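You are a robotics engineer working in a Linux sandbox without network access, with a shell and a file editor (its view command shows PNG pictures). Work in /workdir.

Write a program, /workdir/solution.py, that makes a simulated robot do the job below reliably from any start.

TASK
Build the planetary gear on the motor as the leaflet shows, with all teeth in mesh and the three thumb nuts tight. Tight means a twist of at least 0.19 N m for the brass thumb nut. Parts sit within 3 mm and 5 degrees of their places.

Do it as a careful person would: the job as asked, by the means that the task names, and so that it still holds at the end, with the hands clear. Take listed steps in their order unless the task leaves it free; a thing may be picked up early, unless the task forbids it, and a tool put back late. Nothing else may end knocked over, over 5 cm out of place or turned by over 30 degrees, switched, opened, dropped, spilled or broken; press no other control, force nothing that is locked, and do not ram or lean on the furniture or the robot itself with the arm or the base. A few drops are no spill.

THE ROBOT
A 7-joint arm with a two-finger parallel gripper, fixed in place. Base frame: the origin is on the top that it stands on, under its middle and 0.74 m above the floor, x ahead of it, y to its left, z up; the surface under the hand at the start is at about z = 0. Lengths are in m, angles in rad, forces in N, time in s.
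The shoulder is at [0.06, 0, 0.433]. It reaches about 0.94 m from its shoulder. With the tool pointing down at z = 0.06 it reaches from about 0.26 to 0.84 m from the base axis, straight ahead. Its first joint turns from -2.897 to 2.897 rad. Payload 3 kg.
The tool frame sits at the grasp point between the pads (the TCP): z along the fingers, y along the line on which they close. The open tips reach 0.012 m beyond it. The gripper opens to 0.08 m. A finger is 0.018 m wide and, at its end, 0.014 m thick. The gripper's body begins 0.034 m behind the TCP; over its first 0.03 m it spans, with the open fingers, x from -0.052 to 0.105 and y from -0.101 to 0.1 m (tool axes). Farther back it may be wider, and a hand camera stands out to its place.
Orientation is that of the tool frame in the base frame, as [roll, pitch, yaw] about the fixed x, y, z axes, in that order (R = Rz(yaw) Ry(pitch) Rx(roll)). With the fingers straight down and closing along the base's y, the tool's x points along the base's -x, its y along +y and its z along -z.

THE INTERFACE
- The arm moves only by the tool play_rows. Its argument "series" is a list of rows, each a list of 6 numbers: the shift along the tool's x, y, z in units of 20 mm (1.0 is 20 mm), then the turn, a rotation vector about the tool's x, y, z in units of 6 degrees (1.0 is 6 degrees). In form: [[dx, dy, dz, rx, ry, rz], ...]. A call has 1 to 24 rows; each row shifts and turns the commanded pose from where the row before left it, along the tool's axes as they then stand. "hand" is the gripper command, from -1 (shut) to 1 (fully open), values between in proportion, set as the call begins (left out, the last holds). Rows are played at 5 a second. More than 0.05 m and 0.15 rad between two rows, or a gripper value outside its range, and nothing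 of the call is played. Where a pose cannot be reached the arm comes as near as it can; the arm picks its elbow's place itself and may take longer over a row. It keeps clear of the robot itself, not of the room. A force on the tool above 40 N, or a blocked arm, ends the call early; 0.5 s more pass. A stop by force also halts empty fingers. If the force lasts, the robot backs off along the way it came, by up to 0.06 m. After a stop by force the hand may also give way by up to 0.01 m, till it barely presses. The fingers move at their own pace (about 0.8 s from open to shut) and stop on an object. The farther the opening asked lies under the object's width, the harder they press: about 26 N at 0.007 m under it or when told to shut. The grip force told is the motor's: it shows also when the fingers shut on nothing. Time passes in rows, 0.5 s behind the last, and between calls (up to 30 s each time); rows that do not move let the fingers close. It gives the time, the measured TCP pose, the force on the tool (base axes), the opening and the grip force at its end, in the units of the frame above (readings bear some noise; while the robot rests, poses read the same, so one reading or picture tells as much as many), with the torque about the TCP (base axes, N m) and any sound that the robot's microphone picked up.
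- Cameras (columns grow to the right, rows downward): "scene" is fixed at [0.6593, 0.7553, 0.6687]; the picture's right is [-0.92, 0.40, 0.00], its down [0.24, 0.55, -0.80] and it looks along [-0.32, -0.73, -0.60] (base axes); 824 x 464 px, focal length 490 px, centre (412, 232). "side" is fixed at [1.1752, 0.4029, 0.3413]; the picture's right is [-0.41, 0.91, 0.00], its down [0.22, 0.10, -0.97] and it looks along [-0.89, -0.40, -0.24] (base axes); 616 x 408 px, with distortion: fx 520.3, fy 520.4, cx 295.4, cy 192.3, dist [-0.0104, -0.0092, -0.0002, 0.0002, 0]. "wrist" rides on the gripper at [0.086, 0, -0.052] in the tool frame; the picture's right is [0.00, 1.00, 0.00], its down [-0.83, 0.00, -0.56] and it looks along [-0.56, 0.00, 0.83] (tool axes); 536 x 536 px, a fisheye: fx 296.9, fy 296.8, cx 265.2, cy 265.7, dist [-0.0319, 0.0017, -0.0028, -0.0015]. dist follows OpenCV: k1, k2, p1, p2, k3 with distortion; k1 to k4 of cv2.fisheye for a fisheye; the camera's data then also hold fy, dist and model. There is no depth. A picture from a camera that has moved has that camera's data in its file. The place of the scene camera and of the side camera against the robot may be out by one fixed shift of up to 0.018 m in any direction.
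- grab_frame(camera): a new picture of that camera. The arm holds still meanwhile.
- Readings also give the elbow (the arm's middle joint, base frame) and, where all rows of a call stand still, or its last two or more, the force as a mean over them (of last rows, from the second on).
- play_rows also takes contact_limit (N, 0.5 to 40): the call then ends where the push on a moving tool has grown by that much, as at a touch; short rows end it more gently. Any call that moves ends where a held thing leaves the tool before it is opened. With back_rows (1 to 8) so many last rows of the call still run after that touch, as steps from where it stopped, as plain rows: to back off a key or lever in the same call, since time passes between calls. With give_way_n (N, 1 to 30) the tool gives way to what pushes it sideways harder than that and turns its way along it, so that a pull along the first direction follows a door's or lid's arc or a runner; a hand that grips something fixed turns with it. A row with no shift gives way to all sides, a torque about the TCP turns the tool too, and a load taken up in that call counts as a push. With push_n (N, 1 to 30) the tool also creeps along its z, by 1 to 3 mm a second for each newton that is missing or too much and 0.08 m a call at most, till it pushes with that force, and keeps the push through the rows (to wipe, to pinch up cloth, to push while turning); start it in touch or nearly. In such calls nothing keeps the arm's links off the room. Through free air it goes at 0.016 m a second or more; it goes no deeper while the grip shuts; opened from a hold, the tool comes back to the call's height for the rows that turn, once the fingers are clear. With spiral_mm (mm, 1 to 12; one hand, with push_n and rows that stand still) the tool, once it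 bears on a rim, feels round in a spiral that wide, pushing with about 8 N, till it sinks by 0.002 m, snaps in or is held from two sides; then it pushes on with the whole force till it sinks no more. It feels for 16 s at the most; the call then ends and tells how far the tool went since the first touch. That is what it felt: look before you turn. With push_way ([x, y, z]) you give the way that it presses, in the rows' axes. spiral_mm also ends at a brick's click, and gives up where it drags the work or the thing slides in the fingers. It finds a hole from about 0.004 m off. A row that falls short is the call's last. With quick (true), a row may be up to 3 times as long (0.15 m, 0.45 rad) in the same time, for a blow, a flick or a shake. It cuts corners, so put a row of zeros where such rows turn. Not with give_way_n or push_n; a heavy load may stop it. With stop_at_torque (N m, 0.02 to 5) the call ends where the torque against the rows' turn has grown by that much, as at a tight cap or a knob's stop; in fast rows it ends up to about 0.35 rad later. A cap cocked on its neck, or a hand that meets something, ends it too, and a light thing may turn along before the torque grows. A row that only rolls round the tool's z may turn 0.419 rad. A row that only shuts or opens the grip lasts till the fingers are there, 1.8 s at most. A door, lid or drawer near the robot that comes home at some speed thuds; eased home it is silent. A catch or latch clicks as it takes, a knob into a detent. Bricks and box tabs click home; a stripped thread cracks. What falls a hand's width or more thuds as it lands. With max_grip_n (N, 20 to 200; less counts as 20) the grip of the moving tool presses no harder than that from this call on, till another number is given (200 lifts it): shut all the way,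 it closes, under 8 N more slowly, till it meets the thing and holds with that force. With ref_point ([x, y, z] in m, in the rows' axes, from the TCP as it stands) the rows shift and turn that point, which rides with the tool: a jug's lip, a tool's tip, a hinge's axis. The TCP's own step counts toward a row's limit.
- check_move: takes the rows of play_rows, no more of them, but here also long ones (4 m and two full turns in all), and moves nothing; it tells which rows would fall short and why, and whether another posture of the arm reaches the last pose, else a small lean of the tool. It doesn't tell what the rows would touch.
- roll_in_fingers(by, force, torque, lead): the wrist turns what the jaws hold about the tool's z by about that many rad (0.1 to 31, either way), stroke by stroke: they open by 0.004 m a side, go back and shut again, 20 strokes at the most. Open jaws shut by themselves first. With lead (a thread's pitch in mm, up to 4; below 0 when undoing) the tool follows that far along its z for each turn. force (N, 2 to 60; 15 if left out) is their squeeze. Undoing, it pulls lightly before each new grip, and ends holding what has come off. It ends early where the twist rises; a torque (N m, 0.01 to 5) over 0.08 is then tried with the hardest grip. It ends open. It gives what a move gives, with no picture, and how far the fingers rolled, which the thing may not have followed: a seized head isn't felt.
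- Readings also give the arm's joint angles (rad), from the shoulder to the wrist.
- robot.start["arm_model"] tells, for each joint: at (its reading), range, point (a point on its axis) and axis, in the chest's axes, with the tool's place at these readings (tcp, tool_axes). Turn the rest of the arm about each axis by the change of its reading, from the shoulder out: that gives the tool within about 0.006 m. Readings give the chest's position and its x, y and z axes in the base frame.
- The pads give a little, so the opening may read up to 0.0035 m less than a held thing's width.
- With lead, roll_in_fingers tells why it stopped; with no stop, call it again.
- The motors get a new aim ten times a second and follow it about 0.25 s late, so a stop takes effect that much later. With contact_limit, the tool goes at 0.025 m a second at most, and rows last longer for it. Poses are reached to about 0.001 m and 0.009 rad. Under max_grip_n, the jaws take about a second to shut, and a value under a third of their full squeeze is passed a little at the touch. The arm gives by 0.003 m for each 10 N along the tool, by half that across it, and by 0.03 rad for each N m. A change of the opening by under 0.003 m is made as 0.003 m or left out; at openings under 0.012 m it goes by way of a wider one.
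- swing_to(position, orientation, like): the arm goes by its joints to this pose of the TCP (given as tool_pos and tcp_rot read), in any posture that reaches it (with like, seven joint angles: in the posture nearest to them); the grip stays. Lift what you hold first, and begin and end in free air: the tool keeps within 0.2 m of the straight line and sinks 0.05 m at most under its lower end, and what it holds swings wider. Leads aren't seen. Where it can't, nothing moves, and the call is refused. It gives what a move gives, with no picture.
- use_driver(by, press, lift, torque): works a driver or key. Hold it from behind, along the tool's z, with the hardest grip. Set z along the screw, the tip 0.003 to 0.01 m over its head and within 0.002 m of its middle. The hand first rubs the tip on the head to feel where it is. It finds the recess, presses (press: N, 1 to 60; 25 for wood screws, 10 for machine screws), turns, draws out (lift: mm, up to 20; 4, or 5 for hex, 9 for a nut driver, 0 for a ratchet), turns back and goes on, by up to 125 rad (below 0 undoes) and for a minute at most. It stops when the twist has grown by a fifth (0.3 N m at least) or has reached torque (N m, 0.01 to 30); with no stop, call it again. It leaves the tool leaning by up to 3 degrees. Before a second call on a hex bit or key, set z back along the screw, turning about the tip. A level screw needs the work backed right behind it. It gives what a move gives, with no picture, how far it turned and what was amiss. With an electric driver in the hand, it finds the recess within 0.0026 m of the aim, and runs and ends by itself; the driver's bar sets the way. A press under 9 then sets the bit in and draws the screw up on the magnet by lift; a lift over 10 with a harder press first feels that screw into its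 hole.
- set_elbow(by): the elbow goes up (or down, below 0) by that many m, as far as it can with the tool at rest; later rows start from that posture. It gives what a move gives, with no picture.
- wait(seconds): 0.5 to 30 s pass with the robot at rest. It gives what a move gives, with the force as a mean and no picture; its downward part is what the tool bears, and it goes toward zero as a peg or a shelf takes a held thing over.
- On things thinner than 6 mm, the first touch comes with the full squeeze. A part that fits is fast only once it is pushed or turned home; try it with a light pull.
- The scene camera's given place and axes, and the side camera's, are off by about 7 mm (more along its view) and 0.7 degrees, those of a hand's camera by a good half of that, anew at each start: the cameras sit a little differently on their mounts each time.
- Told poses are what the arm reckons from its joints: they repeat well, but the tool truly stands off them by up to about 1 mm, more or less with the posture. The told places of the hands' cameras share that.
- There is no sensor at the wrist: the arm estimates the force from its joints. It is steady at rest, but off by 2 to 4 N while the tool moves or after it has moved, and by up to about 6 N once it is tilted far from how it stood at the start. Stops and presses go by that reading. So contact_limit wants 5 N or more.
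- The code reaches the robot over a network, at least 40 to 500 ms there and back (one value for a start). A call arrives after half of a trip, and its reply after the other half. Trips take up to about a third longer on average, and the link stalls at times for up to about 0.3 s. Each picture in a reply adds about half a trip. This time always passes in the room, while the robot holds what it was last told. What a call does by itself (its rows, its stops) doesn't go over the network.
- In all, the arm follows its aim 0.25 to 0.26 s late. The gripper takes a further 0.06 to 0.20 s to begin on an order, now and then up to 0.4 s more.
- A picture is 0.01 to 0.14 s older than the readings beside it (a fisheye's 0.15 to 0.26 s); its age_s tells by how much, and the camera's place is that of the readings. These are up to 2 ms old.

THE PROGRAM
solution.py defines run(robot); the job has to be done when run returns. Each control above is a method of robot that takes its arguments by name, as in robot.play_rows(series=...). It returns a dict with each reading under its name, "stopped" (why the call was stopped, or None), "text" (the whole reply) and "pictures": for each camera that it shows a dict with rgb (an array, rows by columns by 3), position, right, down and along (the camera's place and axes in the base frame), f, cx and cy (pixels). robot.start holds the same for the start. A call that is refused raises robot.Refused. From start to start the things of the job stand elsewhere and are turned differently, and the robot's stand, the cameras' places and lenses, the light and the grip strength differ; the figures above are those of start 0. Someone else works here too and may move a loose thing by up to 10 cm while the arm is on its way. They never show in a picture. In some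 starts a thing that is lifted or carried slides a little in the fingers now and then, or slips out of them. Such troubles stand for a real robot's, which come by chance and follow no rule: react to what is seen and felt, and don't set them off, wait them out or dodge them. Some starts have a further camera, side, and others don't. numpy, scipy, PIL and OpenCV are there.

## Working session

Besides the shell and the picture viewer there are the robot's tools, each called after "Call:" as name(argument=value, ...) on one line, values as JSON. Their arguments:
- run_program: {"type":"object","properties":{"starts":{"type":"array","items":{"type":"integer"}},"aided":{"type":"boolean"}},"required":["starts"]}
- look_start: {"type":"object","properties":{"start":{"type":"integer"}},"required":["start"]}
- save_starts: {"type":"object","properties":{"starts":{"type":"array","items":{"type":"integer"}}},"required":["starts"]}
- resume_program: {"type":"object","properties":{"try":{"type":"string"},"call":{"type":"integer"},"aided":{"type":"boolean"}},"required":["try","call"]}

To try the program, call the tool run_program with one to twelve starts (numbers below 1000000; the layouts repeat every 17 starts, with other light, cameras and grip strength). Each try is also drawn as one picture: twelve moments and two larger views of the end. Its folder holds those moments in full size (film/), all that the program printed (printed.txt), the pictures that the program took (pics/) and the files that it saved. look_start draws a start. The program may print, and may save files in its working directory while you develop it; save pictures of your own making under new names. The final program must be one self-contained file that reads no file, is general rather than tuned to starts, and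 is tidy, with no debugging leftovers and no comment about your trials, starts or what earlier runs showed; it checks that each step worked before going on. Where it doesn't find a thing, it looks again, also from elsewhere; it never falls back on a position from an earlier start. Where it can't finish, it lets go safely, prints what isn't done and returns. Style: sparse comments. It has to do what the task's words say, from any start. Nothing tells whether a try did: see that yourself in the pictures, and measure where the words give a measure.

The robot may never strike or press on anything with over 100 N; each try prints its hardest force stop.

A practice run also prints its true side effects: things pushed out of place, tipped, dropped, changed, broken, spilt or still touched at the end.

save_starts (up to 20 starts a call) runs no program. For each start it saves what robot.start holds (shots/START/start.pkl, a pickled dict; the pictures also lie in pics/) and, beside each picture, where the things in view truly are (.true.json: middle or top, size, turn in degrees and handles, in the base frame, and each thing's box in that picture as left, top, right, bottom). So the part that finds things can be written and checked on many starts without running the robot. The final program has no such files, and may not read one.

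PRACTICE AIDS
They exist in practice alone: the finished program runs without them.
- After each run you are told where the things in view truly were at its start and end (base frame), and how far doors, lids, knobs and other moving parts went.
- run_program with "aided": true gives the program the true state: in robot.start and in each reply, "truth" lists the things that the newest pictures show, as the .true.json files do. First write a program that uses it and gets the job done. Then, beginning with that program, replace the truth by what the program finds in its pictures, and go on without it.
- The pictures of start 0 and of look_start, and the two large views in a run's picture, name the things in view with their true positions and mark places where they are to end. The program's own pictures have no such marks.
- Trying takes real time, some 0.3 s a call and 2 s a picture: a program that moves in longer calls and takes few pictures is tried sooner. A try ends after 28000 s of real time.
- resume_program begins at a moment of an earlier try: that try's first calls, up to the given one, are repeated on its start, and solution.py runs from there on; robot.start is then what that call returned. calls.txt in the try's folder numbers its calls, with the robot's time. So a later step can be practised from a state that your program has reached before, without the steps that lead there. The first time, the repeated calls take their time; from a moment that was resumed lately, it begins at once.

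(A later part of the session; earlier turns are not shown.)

```bash
cd /workdir; ls; ls src dev runs | head -80; wc -l src/*; cat src/a_geom.py src/b_colour.py src/b_edges.py
```

```text
__pycache__
dev
pics
runs
shots
solution.py
src
start0
dev:
a.png
b.png
build.sh
cal9.pkl
cam.py
e1.py
e2.py
exp1.py
h0.npy
h1.npy
jig0.py
jig1.py
jig2.py
jig3.py
jig4.py
lib0.py
lib1.py
off.npy
ov.py
ov0.png
ov1.png
ov2.png
rec.py
show.py
t.py
t2.py
util.py
vis1.py

runs:
002_start1
003_start0
004_start0
005_start0
006_start0
007_start0
009_start0
009_start1
009_start12
009_start14
009_start3
009_start7
009_start8
009_start9
010_start0
011_start0

src:
a_geom.py
b_colour.py
b_edges.py
c_motor.py
d_arm.py
e_room.py
f_parts.py
g_plan.py
  116 src/a_geom.py
   23 src/b_colour.py
   70 src/b_edges.py
   85 src/c_motor.py
  127 src/d_arm.py
  142 src/e_room.py
  100 src/f_parts.py
  155 src/g_plan.py
  818 total
"""Builds the planetary gear on the motor: bushes, sun, planets, ring, retainer, thumb nuts."""
import copy

import cv2
import numpy as np
from scipy.spatial.transform import Rotation

TAU = 2 * np.pi
UP = np.array([0.0, 0.0, 1.0])
CAMERA_PLACE = np.array([0.0864, 0.0, -0.0523])
CAMERA_AXES = np.array([[0, 1, 0], [-0.82658, 0, -0.56282], [-0.56282, 0, 0.82658]]).T


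def turn(v):
    return Rotation.from_rotvec(v).as_matrix()


def rotvec(R):
    return Rotation.from_matrix(R).as_rotvec()


def unit(a):
    a = np.asarray(a, float)
    return np.stack([np.cos(a), np.sin(a), 0 * a], -1)


def heading(v):
    return np.arctan2(v[..., 1], v[..., 0])


def wrap(a, period=TAU):
    return (a + period / 2) % period - period / 2


def flat(v):
    return np.linalg.norm(np.asarray(v)[..., :2], axis=-1)


def at(p, z):
    return np.array([p[0], p[1], z])


def ramp(v, a, b):
    return np.clip((v - a) / (b - a), 0, 1)


def down(yaw):
    """Fingers straight down, with the camera's side of the hand towards yaw."""
    c, s = np.cos(yaw), np.sin(yaw)
    return np.array([[c, s, 0], [s, -c, 0], [0, 0, -1.0]])


class Cam:
    def __init__(self, pic):
        self.rgb = pic['rgb']
        self.p = np.array(pic['position'], float)
        u, _, v = np.linalg.svd(np.array([pic['right'], pic['down'], pic['along']], float).T)
        self.R = u @ v
        self.f = np.array([pic['f'], pic.get('fy', pic['f'])])
        self.c = np.array([pic['cx'], pic['cy']])
        self.fisheye = pic.get('model') == 'fisheye'
        self.k = np.array(pic.get('dist', [0] * 5), float)
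        self.tool = None

    def prepare(self, top):
        gain = np.ones(3) if top is None else np.array([85, 105, 93]) / top
        self.img = np.minimum(self.rgb * gain, 255 * gain.min()).astype(np.float32)
        self.chroma = self.img @ np.float32([-0.7, 1, -0.3])

    def mounted(self, mount, shift=0.0):
        """This wrist picture with the camera's true seat on the hand: a shift and a turn in its own axes."""
        p, R = self.tool
        cam = copy.copy(self)
        cam.p = p + R @ (CAMERA_PLACE + CAMERA_AXES @ mount[:3]) + shift
        cam.R = R @ CAMERA_AXES @ turn(mount[3:])
        return cam

    def proj(self, P):
        Q = (np.asarray(P, float) - self.p) @ self.R
        k = self.k
        if self.fisheye:
            r = flat(Q) + 1e-12
            t = np.arctan2(r, Q[..., 2])
            t2 = np.minimum(t * t, 2.0)
            gain = t * (1 + t2 * (k[0] + t2 * (k[1] + t2 * (k[2] + t2 * k[3])))) / r
        else:
            z = np.maximum(Q[..., 2], 1e-3)
            r2 = np.minimum((flat(Q) / z) ** 2, 1.5)
            gain = (1 + r2 * (k[0] + r2 * (k[1] + r2 * k[4]))) / z
        return Q[..., :2] * gain[..., None] * self.f + self.c

    def ray(self, uv):
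        m = (np.asarray(uv, float) - self.c) / self.f
        k = self.k
        r = t = flat(m) + 1e-12
        for _ in range(10):
            t2 = t * t
            t = r / (1 + t2 * (k[0] + t2 * (k[1] + t2 * (k[2] + t2 * k[3] if self.fisheye else k[4]))))
        if not self.fisheye:
            t = np.arctan(t)
        return np.concatenate([m * (np.sin(t) / r)[..., None], np.cos(t)[..., None]], -1) @ self.R.T

    def hit(self, uv, z):
        d = self.ray(uv)
        return self.p + d * ((z - self.p[2]) / np.minimum(d[..., 2], -1e-3))[..., None]

    def sample(self, image, P, outside=0, how=cv2.INTER_LINEAR):
        uv = np.clip(self.proj(P), -99, 9999).astype(np.float32)
        return cv2.remap(image, uv[..., 0], uv[..., 1], how, borderValue=outside)


def plane(centre, z, half, res):
    """Points of a level square, as a picture with x to the right and y upward."""
    a = np.arange(-int(half / res), int(half / res) + 1) * res
    x, y = np.meshgrid(centre[0] + a, centre[1] - a)
    return np.stack([x, y, np.full_like(x, z)], -1)


# Colours are judged against the green top, which every camera sees.
def tints(image):
    f = np.log(np.maximum(image, 0) + 4)
    return f[..., 0] - f[..., 1], f[..., 2] - f[..., 1], f.mean(-1)


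def top_colour(rgb):
    f = cv2.GaussianBlur(rgb.astype(np.float32), (0, 0), 1.5)[::3, ::3]
    a, b, _ = tints(f)
    green = (abs(0.4 * a + 0.6 * b + 0.16) < 0.05) & (abs(a - b) < 0.35) & (f[..., 1] > 40)
    return (np.median(f[green], axis=0), green.mean()) if green.any() else (None, 0.0)


def greenness(image):
    a, b, _ = tints(image)
    return ramp(np.hypot(a + 0.2, b + 0.115), 0.15, 0.07)


def greyness(image):
    a, b, _ = tints(image)
    return (1 - greenness(image)) * ramp(abs(a - b), 0.3, 0.15)


def edges(cam, image, P, T, reach, rising=False):
    """Seeks an edge across each model point: its pixel, the normal there and its strength."""
    uv = cam.proj(P)
    t = cam.proj(P + T * 1e-4) - uv
    t /= flat(t)[:, None] + 1e-12
    n = np.c_[-t[:, 1], t[:, 0]]
    s = np.arange(-reach - 1.25, reach + 1.26, 0.25)
    profile = 0
    for k in (-0.8, 0, 0.8):
        g = (uv[:, None] + n[:, None] * s[None, :, None] + t[:, None] * k).astype(np.float32)
        profile = profile + cv2.remap(image, g[..., 0], g[..., 1], cv2.INTER_CUBIC) / 3
    slope, s = profile[:, 6:] - profile[:, :-6], s[3:-3]
    if not rising:
        slope = np.linalg.norm(slope, axis=2)
    peak = (slope[:, 1:-1] >= slope[:, 2:]) & (slope[:, 1:-1] > slope[:, :-2])
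    score = np.where(peak, slope[:, 1:-1] * np.exp(-0.5 * (s[1:-1] / reach) ** 2), -1)
    i, j = np.arange(len(P)), np.argmax(score, 1) + 1
    a, b, c = slope[i, j - 1], slope[i, j], slope[i, j + 1]
    offset = s[j] + 0.25 * np.clip(0.5 * (a - c) / (a - 2 * b + c - 1e-9), -1, 1)
    return uv + n * offset[:, None], n, np.where(score.max(1) > 0, b, 0)


def crosses(A, B, low, high):
    """Whether the segments from A to B pass through a box."""
    t0, t1 = (np.array(low) - A) / (B - A + 1e-12), (np.array(high) - A) / (B - A + 1e-12)
    return np.maximum(np.minimum(t0, t1).max(-1), 0) < np.minimum(np.maximum(t0, t1).min(-1), 1)


def in_sight(cam, P):
    uv = cam.proj(P)
    seen = ((uv > 6) & (uv < np.array(cam.rgb.shape[1::-1]) - 6)).all(-1)
    if cam.tool is None:
        return seen
    seen &= (flat(uv - cam.c) < 285) & (uv[..., 1] < 470 - ((uv[..., 0] - cam.c[0]) / 265) ** 2 * 70)
    p, R = cam.tool
    A, B, w = (cam.p - p) @ R, (P - p) @ R, cam.width / 2
    for side in ([1, 1, 1], [1, -1, 1]):
        seen &= ~crosses(A * side, B * side, (-0.0105, w - 0.001, -0.012), (0.0105, w + 0.016, 0.013))
        seen &= ~crosses(A * side, B * side, (-0.012, w + 0.007, -0.04), (0.012, w + 0.03, -0.005))
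    return seen


def fit(model, x0, sigma, reaches):
    """Fits model(x), a list of (camera, points, tangents, outline mask, sight mask), to the pictures' edges.
    Outline points are sought as the border of the green top. Returns x and the share of points that agree."""
    x0, sigma = np.array(x0, float), np.array(sigma, float)
    x = x0
    for reach in reaches:
        found, total = [], 0
        for cam, P, T, outline, seen in model(x):
            uv, n, strength = edges(cam, cam.img, P, T, reach)
            good = strength > 8
            if outline.any():
                uv[outline], _, rise = edges(cam, cam.chroma, P[outline], T[outline], reach, rising=True)
                good[outline] = rise > 3.5
            seen = seen & in_sight(cam, P)
            found.append((good & seen, uv, n))
            total += seen.sum()

        def residual(x):
            return np.concatenate([((m[0].proj(m[1]) - uv) * n).sum(1)[ok] for m, (ok, uv, n) in zip(model(x), found)])

        for _ in range(3):
            r = residual(x)
            J = np.array([(residual(x + d) - r) / 1e-3 for d in np.diag(sigma) * 1e-3]).T
            w = 1 / (1 + (r / max(0.4, reach / 4)) ** 2)
            x = x - sigma * np.linalg.solve(J.T @ (J * w[:, None]) + np.eye(len(x)), J.T @ (w * r) + (x - x0) / sigma)
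    return x, (abs(residual(x)) < 0.8).sum() / max(total, 20)
```

```bash
cd /workdir; cat src/c_motor.py src/d_arm.py
```

```text
DECK, DISC, BASE, BASE_TOP = 0.072, 0.05966, 0.0748, 0.0072
PIN_CIRCLE, PIN_TOP = 0.030, 0.1083


def spot_motor(cam, around=(0.3, 0.1), half=0.8):
    """The motor's middle and its base plate's turn, with a score: a pale disc over a dark square, amid green."""
    res = 0.004
    soft = cv2.GaussianBlur(cam.img, (0, 0), 1.0)
    green, grey, light = greenness(soft), greyness(soft), soft.mean(2)
    low, high = plane(around, BASE_TOP, half, res), plane(around, DECK, half, res)
    k = plane((0, 0), 0, 0.125, res)
    r = flat(k)

    def mean(image, P, mask):
        return cv2.filter2D(cam.sample(image, P), -1, (mask / mask.sum()).astype(np.float32))

    dark = grey * ramp(light, 106, 76)
    pale = grey * ramp(light, 51, 81)
    disc = mean(pale, high, r < DISC - 0.004) - 0.5 * mean(pale, high, abs(r - DISC - 0.01) < 0.005)
    best = (-1.0, None, 0.0)
    for yaw in np.arange(0, TAU / 4, TAU / 72):
        out = np.maximum(abs(k @ unit(yaw)), abs(k @ unit(yaw + TAU / 4))) - BASE
        score = np.cbrt(disc * mean(dark, low, abs(out + 0.009) < 0.006) * mean(green, low, abs(out - 0.009) < 0.006))
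        i = np.unravel_index(np.argmax(score), score.shape)
        if score[i] > best[0]:
            best = (score[i], at(low[i], 0.0), yaw)
    return best


def posts(cam, feet, radius, heights):
    """Both side lines of upright cylinders, as points and tangents."""
    P, T = [], []
    for foot in feet:
        across = unit(heading(cam.p - foot) + TAU / 4)
        for side in (1, -1):
            P.append(foot + side * radius * across + np.outer(heights, UP))
            T.append(np.outer(0 * heights + side, UP))
    return np.vstack(P), np.vstack(T)


def motor_edges(cam, centre, yaw, pin_angle=None):
    centre = at(centre, 0.0)
    a = np.arange(90) * TAU / 90
    rim = centre + DISC * unit(a) + DECK * UP
    P, T, seen = [rim], [unit(a + TAU / 4)], [((cam.p - rim) * unit(a)).sum(1) < 0]
    for side in yaw + np.arange(4) * TAU / 4:
        facing = (cam.p - centre) @ unit(side) > BASE
        line = centre + BASE * unit(side) + np.outer(np.linspace(-0.066, 0.066, 24), unit(side + TAU / 4))
        line[:, 2] = 0.0 if facing else BASE_TOP
        clear = True
        for z, radius in ((0.1, 0.058), (DECK, 0.063), (0.06, 0.063), (0.035, 0.05)):
            clear &= flat(cam.p + (line - cam.p) * (z - cam.p[2]) / (line[0, 2] - cam.p[2]) - centre) > radius
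        P, T, seen = P + [line], T + [unit(np.full(24, side + TAU / 4))], seen + [clear]
    outline = np.ones(186, bool)
    if pin_angle is not None:
        feet = centre + PIN_CIRCLE * unit(pin_angle + np.arange(3) * TAU / 3)
        sides, along = posts(cam, feet, 0.00293, np.linspace(0.078, 0.106, 12))
        P, T, seen = P + [sides], T + [along], seen + [flat(sides - cam.p) > 0.03]
        outline = np.r_[outline, np.zeros(len(sides), bool)]
    return cam, np.vstack(P), np.vstack(T), outline, np.concatenate(seen)


def spot_pins(cams, centre):
    """The direction of a pin: the turn at which the pins' sides lie on the strongest edges."""
    angles = np.arange(0, TAU / 3, TAU / 360)
    score = np.zeros(len(angles))
    for cam in cams:
        grey = cv2.GaussianBlur(np.log(cam.img.mean(2) + 10), (0, 0), 0.8)
        slope = np.minimum(np.hypot(cv2.Sobel(grey, -1, 1, 0), cv2.Sobel(grey, -1, 0, 1)), 0.6)
        for i, a in enumerate(angles):
            P, _ = posts(cam, centre + PIN_CIRCLE * unit(a + np.arange(3) * TAU / 3), 0.0029, np.linspace(0.076, 0.104, 15))
            score[i] += cam.sample(slope, P[None]).mean()
    return angles[np.argmax(score)]


def calibrate(cams, centre, yaw, pin_angle, mount, reaches):
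    """Fits the motor's place and the camera's seat on the hand to several wrist pictures."""
    def model(x):
        return [motor_edges(cam.mounted(x[4:]), x[:2], x[2], None if pin_angle is None else x[3]) for cam in cams]

    sigma = np.r_[0.01, 0.01, 0.1, 0.05, [0.005] * 3, [0.01] * 3]
    x, share = fit(model, np.r_[centre[:2], yaw, pin_angle or 0.0, mount], sigma, reaches)
    return at(x, 0.0), x[2], None if pin_angle is None else x[3], x[4:], share


class Trouble(Exception):
    pass


class Chain:
    """The arm's kinematics."""

    def __init__(self, start):
        model, chest = start['arm_model'], np.array(start['chest position'])
        self.zero = np.array(model['at'])
        self.low, self.high = np.array(model['range']).T + [[0.03], [-0.03]]
        self.low[6] += 0.2
        self.high[6] -= 0.2
        self.points = np.array(model['point']) + chest
        self.axes = np.array(model['axis']) / np.linalg.norm(model['axis'], axis=1)[:, None]
        self.skew = np.array([np.cross(np.eye(3), a) for a in self.axes])
        self.tcp = np.array(model['tcp']) + chest
        self.tool = Rotation.from_matrix(np.array(model['tool_axes']).T).as_matrix()
        self.shoulder = self.points[0]

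    def pose(self, q):
        d = (q - self.zero)[:, None, None]
        steps = np.eye(3) + np.sin(d) * self.skew + (1 - np.cos(d)) * (self.skew @ self.skew)
        R, t, points, axes = np.eye(3), np.zeros(3), [], []
        for S, p, a in zip(steps, self.points, self.axes):
            points.append(R @ p + t)
            axes.append(R @ a)
            R, t = R @ S, t + R @ (p - S @ p)
        return R @ self.tcp + t, R @ self.tool, np.array(points), np.array(axes)

    def joints(self, p, R):
        """Joint angles for a pose, elbow up, or None. Near the base the wrist has to turn aside."""
        azimuth, reach = heading(p - self.shoulder), flat(p - self.shoulder)
        bend = np.interp(reach, (0.25, 0.5, 0.8), (2.9, 2.3, 1.0))
        for twist in (0, 1, -1) if reach < 0.4 else (0,):
            roll = wrap(azimuth + TAU * 3 / 8 - heading(R[:, 1]) - twist) - TAU / 8
            q = self.near(p, R, np.array([azimuth + 0.3 * twist, 0.6, 0, bend, twist, np.pi - 0.6 - bend, roll]))
            if q is not None:
                return q
        return None

    def near(self, p, R, q):
        q = np.clip(q, self.low, self.high)
        for _ in range(30):
            now, B, points, axes = self.pose(q)
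            error = np.r_[p - now, 0.3 * rotvec(R @ B.T)]
            if np.linalg.norm(error) < 2e-4:
                return q
            ease = np.array([1, 1, 0.2, 1, 0.7, 1, 1])
            for _ in range(2):
                J = np.r_[np.cross(axes, now - points).T, 0.3 * axes.T] * ease
                step = ease * (J.T @ np.linalg.solve(J @ J.T + 1e-5 * np.eye(6), error))
                stuck = (q <= self.low) & (step < 0) | (q >= self.high) & (step > 0)
                if not stuck.any():
                    break
                ease = ease * ~stuck
            q = np.clip(q + step * min(1, 0.4 / (abs(step).max() + 1e-9)), self.low, self.high)
        return None


class Arm:
    """Moves to poses in the base frame; aim is the commanded pose, p and R the measured one."""

    def __init__(self, robot):
        self.robot = robot
        self.chain = Chain(robot.start)
        self.read(robot.start)
        self.aim = self.p, self.R
        self.mount = np.zeros(6)
        self.top = None

    def read(self, reply):
        self.reply = reply
        self.p = np.array(reply['tool_pos'])
        self.R = Rotation.from_euler('xyz', reply['tcp_rot']).as_matrix()
        self.q = np.array(reply['joint angles'])
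        self.width = reply['gripper_width']
        if reply.get('stopped'):
            self.aim = self.p, self.R
        return reply.get('stopped')

    def rows(self, poses, step=0.04, angle=0.14):
        p0, R0 = self.aim
        rows = []
        for p, R in poses:
            spin = rotvec(R0.T @ R)
            n = int(max(1, np.ceil(np.linalg.norm(p - p0) / step), np.ceil(np.linalg.norm(spin) / angle)))
            for k in range(n):
                shift = (R0 @ turn(spin * k / n)).T @ (p - p0)
                rows.append((np.r_[shift / 0.02, spin / np.radians(6)] / n).tolist())
            p0, R0 = p, R
        return rows

    def follow(self, poses, step=0.04, rest=1, width=None, **options):
        """Straight lines through the poses. Returns why the arm stopped early, or None."""
        rows = self.rows(poses, step) + [[0.0] * 6] * rest
        self.aim = poses[-1] if poses else self.aim
        if width is not None:
            options['hand'] = float(np.clip(width / 0.04 - 1, -1, 1))
        for i in range(0, len(rows), 24):
            stopped = self.read(self.robot.play_rows(series=rows[i:i + 24], **options))
            if stopped:
                return stopped
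        return None

    def go(self, p, R=None, **options):
        return self.follow([(np.array(p, float), self.aim[1] if R is None else R)], **options)

    def grip(self, width):
        self.follow([], rest=3, width=width)

    def swing(self, p, R, q):
        self.aim = p, R
        orientation = Rotation.from_matrix(R).as_euler('xyz').tolist()
        return self.read(self.robot.swing_to(position=p.tolist(), orientation=orientation, like=q.tolist()))

    def look(self):
        cam = Cam(self.robot.grab_frame(camera='wrist')['pictures']['wrist'])
        top, share = top_colour(cam.rgb)
        if self.top is None or share > 0.3:
            self.top = top
        cam.prepare(self.top)
        cam.told = cam.p
        cam.tool, cam.width = (self.p, cam.R @ CAMERA_AXES.T), self.width
        return cam.mounted(self.mount)
```

```bash
cd /workdir; cat src/e_room.py src/f_parts.py
```

```text
HEIGHT = dict(bush=0.019, sun=0.018, planet=0.018, ring=0.018, retainer=0.010, nut=0.014)
RADIUS = dict(bush=0.006, sun=0.0173, planet=0.0173, ring=0.056, retainer=0.056, nut=0.0125)
COUNT = dict(bush=3, sun=1, planet=3, ring=1, retainer=1, nut=3)
STAND = np.array([-0.21, -0.135, 0.06]), np.array([0.14, 0.21, 0.10])
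LEAFLET_HALF, LEAFLET_TOP, LEAFLET_LEAN = 0.21, 0.265, 0.468


class Part:
    def __init__(self, kind, p, yaw=0.0, weight=1.0):
        self.kind, self.p, self.yaw, self.weight = kind, at(p, 0.0), yaw, weight


def box_gap(P, low, high):
    out = np.maximum(low - P, P - high)
    return np.linalg.norm(np.maximum(out, 0), axis=-1) + np.minimum(out.max(-1), 0)


def drum_gap(P, centre, radius, top):
    a, b = flat(P - centre) - radius, P[..., 2] - top
    return np.hypot(np.maximum(a, 0), np.maximum(b, 0)) + np.minimum(np.maximum(a, b), 0)


def spot_leaflet(cams, around):
    """The middle of the leaflet's lower edge and the way it leans, with a score."""
    res = 0.004
    P = plane(around, 0.0, 0.7, res)
    paper, green, views = np.zeros((3,) + P.shape[:2], np.float32)
    for cam in cams:
        soft = cv2.GaussianBlur(cam.img, (0, 0), 1.0)
        seen = in_sight(cam, P)
        paper += seen * cam.sample(greyness(soft) * ramp(soft.mean(2), 90, 130), P)
        green += seen * cam.sample(greenness(soft), P)
        views += seen
    both = np.dstack([paper, green]) / np.maximum(views, 1)[..., None]
    n, span = len(P) // 2, int(2 * LEAFLET_HALF / res)
    best = (-1.0, None, 0.0)
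    for back in np.radians(np.arange(0, 360, 1.5)):
        M = cv2.getRotationMatrix2D((n, n), -np.degrees(back), 1)
        turned = cv2.warpAffine(both, M, both.shape[:2])
        edge = np.roll(turned[..., 0], -1, 1) * np.roll(turned[..., 1], 1, 1)
        score = 2 * cv2.blur(edge, (1, span)) - 1.5 * cv2.blur(edge, (1, span * 3 // 2))
        _, value, _, (j, i) = cv2.minMaxLoc(score[n - 70:n + 71, n + 20:n + 100])
        if value > best[0]:
            best = (value, at(around, 0) + res * ((j + 18) * unit(back) + (70 - i) * unit(back + TAU / 4)), back)
    return best


class Room:
    """What stands on the top, and how far points are from it."""

    def __init__(self, motor, motor_yaw, leaflet, leaflet_back):
        self.motor, self.motor_axes = motor, turn(motor_yaw * UP)
        self.leaflet, self.leaflet_axes = leaflet, turn(leaflet_back * UP)
        self.parts = []

    def leaflet_gap(self, P):
        Q = (P - self.leaflet) @ self.leaflet_axes
        front = Q[..., 2] * np.sin(LEAFLET_LEAN) - Q[..., 0] * np.cos(LEAFLET_LEAN)
        sheet = np.maximum(np.maximum(front, abs(Q[..., 1]) - LEAFLET_HALF - 0.01), Q[..., 2] - LEAFLET_TOP)
        return np.minimum(sheet, 0.2 - Q[..., 0])

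    def motor_gap(self, P):
        base = box_gap((P - self.motor) @ self.motor_axes, np.array([-BASE, -BASE, -1]), np.array([BASE, BASE, 0.01]))
        return np.minimum.reduce([base, drum_gap(P, self.motor, 0.06, 0.101), drum_gap(P, self.motor, 0.043, 0.117)])

    def stand_gap(self, P):
        return np.minimum(box_gap(P, *STAND), drum_gap(P, np.array([-0.035, 0.035, 0]), 0.125, 0.1))

    def hides(self, cam, P):
        """Whether the motor, the leaflet or the robot's stand lies before or at these points."""
        hidden = np.zeros(P.shape[:-1], bool)
        for z in (0.0, 0.02, 0.045, 0.07, 0.1):
            Q = P + (cam.p - P) * (np.maximum(z - P[..., 2], 0) / (cam.p[2] - P[..., 2]))[..., None]
            hidden |= (self.motor_gap(Q) < 0.002) | (self.leaflet_gap(Q) < 0.004) | (self.stand_gap(Q) < 0.004)
        return hidden


def kind_of(pixels, width, length, hollow):
    a, b, light = (np.median(v) for v in tints(pixels))
    if b - a > 0.25:
        return 'retainer' if 0.075 < width < 0.115 and length < 0.135 else None
    if width > 0.095:
        return 'ring' if hollow and length < 0.15 and light < np.log(100) and abs(a - b) < 0.25 else None
    if width > 0.044 or length > width + 0.036 or length < 0.009:
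        return None
    if a > 0.33:
        return 'sun' if width > 0.026 and b < -0.2 else None
    if a - b > 0.2 or light > np.log(150) and width < 0.029:
        return 'bush' if width < 0.0205 else 'nut' if width < 0.034 else None
    return 'planet' if width > 0.028 and np.percentile(pixels.mean(1), 80) > 95 else None


def spot_parts(cam, room, around, half):
    """The loose parts in one picture: patches amid the green, told apart by size and colour."""
    res = 0.002 if half > 0.2 else 0.001
    P = plane(around, 0.009, half, res)
    coarse = P[1::3, 1::3]
    seen = in_sight(cam, coarse) & ~room.hides(cam, coarse) & (flat(coarse - cam.p) < 1.9 * cam.p[2])
    seen = cv2.resize(seen.astype(np.uint8), P.shape[:2], interpolation=cv2.INTER_NEAREST) > 0
    image = cam.sample(cv2.GaussianBlur(cam.img, (0, 0), 0.7), P)
    a, b, _ = tints(image)
    green = greenness(image)
    other = seen & (green < 0.4)
    parts = []
    for mask in (other, other & (a - b > 0.2), other & (a - b < 0.2)):
        count, labels, boxes, _ = cv2.connectedComponentsWithStats(mask.astype(np.uint8))
        for k in range(1, count):
            left, top, wide, high, area = boxes[k]
            if area * res ** 2 < 7e-5 or max(wide, high) * res > 0.16:
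                continue
            i, j = np.nonzero(labels[top:top + high, left:left + wide] == k)
            i, j = i + top, j + left
            hull = cv2.convexHull(np.c_[j, i].astype(np.int32))
            width, length = sorted((np.array(cv2.minAreaRect(hull)[1]) + 0.5) * res)
            m = cv2.moments(hull)
            middle = np.array([m['m10'], m['m01']]) / max(m['m00'], 1e-9)
            spokes = hull[:, 0] - middle
            rim = np.int32(middle + spokes * (1 + 0.006 / res / (flat(spokes)[:, None] + 1e-6)) + 0.5)
            if m['m00'] < 1 or rim.min() < 0 or rim.max() >= len(P):
                continue
            kind = kind_of(image[i, j], width, length, area < 0.7 * m['m00'])
            amid = (green * seen)[rim[:, 1], rim[:, 0]].mean()
            p = P[0, 0] + res * np.array([middle[0], -middle[1], 0])
            if kind and amid > 0.55 and all(flat(p - s.p) > RADIUS[s.kind] or s.kind == 'ring' != kind for s in parts):
                parts.append(Part(kind, p, weight=amid ** 3 / np.linalg.norm(cam.p - p) ** 2))
    return parts


def merged(sightings):
    """One part for each place where several pictures agree, the best supported first."""
    groups = []
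    for part in sorted(sightings, key=lambda s: -s.weight):
        group = next((g for g in groups if flat(g[0].p - part.p) < 0.018), None)
        groups.append([part]) if group is None else group.append(part)
    parts = []
    for group in groups:
        kind = max(COUNT, key=lambda k: sum(s.weight for s in group if s.kind == k))
        weights = np.array([s.weight * (s.kind == kind) for s in group])
        parts.append(Part(kind, weights @ [s.p for s in group] / weights.sum(), weight=weights.sum()))
    return sorted(parts, key=lambda s: -s.weight)


# Outlines of the parts in mm, anticlockwise. A tooth, an arm or the sun's flat lies along x.
def circle(r):
    return r * unit(np.arange(96) * TAU / 96)[:, :2]


def star(half, n):
    z = np.array([(x, -y) for x, y in half] + half[::-1]) @ [1, 1j]
    z = np.outer(np.exp(1j * TAU * np.arange(n) / n), z).ravel()
    return np.c_[z.real, z.imag]


def traced(loop, step):
    """Points (m) and tangents along a closed outline, without its corners."""
    loop = np.vstack([loop, loop[:1]])
    s = np.r_[0, np.cumsum(flat(np.diff(loop, axis=0)))]
    u = np.linspace(0, s[-1], max(24, int(s[-1] / step)), endpoint=False)
    before, here, after = (np.c_[np.interp(v % s[-1], s, loop[:, 0]), np.interp(v % s[-1], s, loop[:, 1]), 0 * v]
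                           for v in (u - 0.4, u, u + 0.4))
    smooth = flat(after - before) > 0.76
    return here[smooth] / 1000, (after - before)[smooth] / flat(after - before)[smooth, None]


GEAR = star([(11.6, 3.05), (11.85, 2.0), (13.7, 2.2), (15, 1.8), (16.3, 1.15), (17.25, 0.45)], 12)
LOOPS = dict(
    bush=[circle(5.9), circle(3.45)[::-1]],
    nut=[circle(12.35), circle(3.2)[::-1]],
    sun=[GEAR],
    planet=[GEAR, circle(6.2)[::-1]],
    ring=[circle(56), star([(47.75, 3.78), (46.63, 2.87), (45.01, 1.83), (42.79, 0.83)], 36)[::-1]],
    retainer=[star([(6.36, 11), (52, 11), (54.8, 9.8), (56, 7)], 3)]
    + [circle(3.35)[::-1] + 30 * unit(a)[:2] for a in np.arange(3) * TAU / 3])
RIMS = {kind: [traced(loop, 0.7 if RADIUS[kind] < 0.03 else 1.2) for loop in loops] for kind, loops in LOOPS.items()}
SUN_BORE = traced(np.minimum(circle(4.05), [3.0, 9]), 0.5)
PERIOD = dict(bush=TAU / 24, nut=TAU / 24, sun=TAU / 12, planet=TAU / 12, ring=TAU / 36, retainer=TAU / 3)


def attitude(x):
    """A part's pose x is the middle of its top face, its yaw and its tilt about the base's x and y."""
    return turn([x[4], x[5], 0]) @ turn(x[3] * UP)


def part_edges(kind, cam, x, foot):
    A = attitude(x)
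    P, T = (np.vstack(v) for v in zip(*RIMS[kind]))
    seen = np.ones(len(P), bool)
    if foot and kind not in ('sun', 'planet'):
        low, along = RIMS[kind][0]
        sight = cam.p - x[:3] - low @ A.T
        facing = (np.cross(along, UP) @ A.T * sight).sum(1) > 0.3 * np.linalg.norm(sight, axis=1)
        P, T, seen = np.vstack([P, low - HEIGHT[kind] * UP]), np.vstack([T, along]), np.r_[seen, facing]
    return cam, x[:3] + P @ A.T, T @ A.T, np.zeros(len(P), bool), seen


def edge_maps(cam, centre, z, half, res):
    """Edge strength on a level plane for eight directions of the edge."""
    P = plane(centre, z, half, res)
    image = cv2.GaussianBlur(np.sqrt(cam.sample(cam.img, P)), (0, 0), 0.0003 / res)
    gx, gy = cv2.Sobel(image, -1, 1, 0), -cv2.Sobel(image, -1, 0, 1)
    across = np.array([np.linalg.norm(gy * np.cos(a) - gx * np.sin(a), axis=2) for a in np.arange(8) * TAU / 16])
    across = np.maximum(across - np.roll(across, 4, 0), 0) * in_sight(cam, P)
    return across / (across + 0.004 / res * 0.5)


def rim_scores(maps, P, T, yaw, res, shifts):
    A, n = turn(yaw * UP), maps.shape[1] // 2
    j, i = np.rint(P @ A.T / res).astype(int)[:, :2].T
    bins = np.rint(heading(T @ A.T) / (TAU / 16)).astype(int) % 8
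    return sum(maps[b, n - y - shifts:n - y + shifts + 1, n + x - shifts:n + x + shifts + 1]
               for b, x, y in zip(bins, j, i)) / len(P)


def locate(kind, cam, guess, z, search=0.006):
    """The pose of a level part near a guess, and the share of its outline that shows."""
    res = 0.0003 if RADIUS[kind] < 0.03 else 0.0005
    shifts = int(search / res)
    maps = edge_maps(cam, guess, z, RADIUS[kind] + search + 0.003, res)
    P, T = (np.vstack(v) for v in zip(*RIMS[kind]))
    best = (-1.0, None)
    for yaw in [0.0] if kind in ('bush', 'nut') else np.arange(0, PERIOD[kind], 0.0007 / RADIUS[kind]):
        _, value, _, (j, i) = cv2.minMaxLoc(rim_scores(maps, P, T, yaw, res, shifts))
        if value > best[0]:
            best = (value, [guess[0] + (j - shifts) * res, guess[1] - (i - shifts) * res, z, yaw, 0, 0])
    return fit_part(kind, [cam], best[1])


def fit_part(kind, cams, x, rise=1e-6, tilt=1e-6, reaches=(2.5, 1.5)):
    spin = 1e-6 if kind in ('bush', 'nut') else 0.05
    return fit(lambda x: [part_edges(kind, cam, x, tilt > 1e-3) for cam in cams], x,
               [0.002, 0.002, rise, spin, tilt, tilt], reaches)


def flat_side(cams, x):
    """The sun's yaw, turned by whole teeth so that the flat of its bore lies along x, and how clear the choice is."""
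    res, yaws = 0.0001, x[3] + np.arange(12) * TAU / 12
    maps = [edge_maps(cam, x, x[2], 0.006, res) for cam in cams]
    scores = np.array([sum(rim_scores(m, *SUN_BORE, yaw, res, 2).max() for m in maps) for yaw in yaws])
    second, first = np.sort(scores)[-2:]
    return yaws[np.argmax(scores)], 1 - second / first
```

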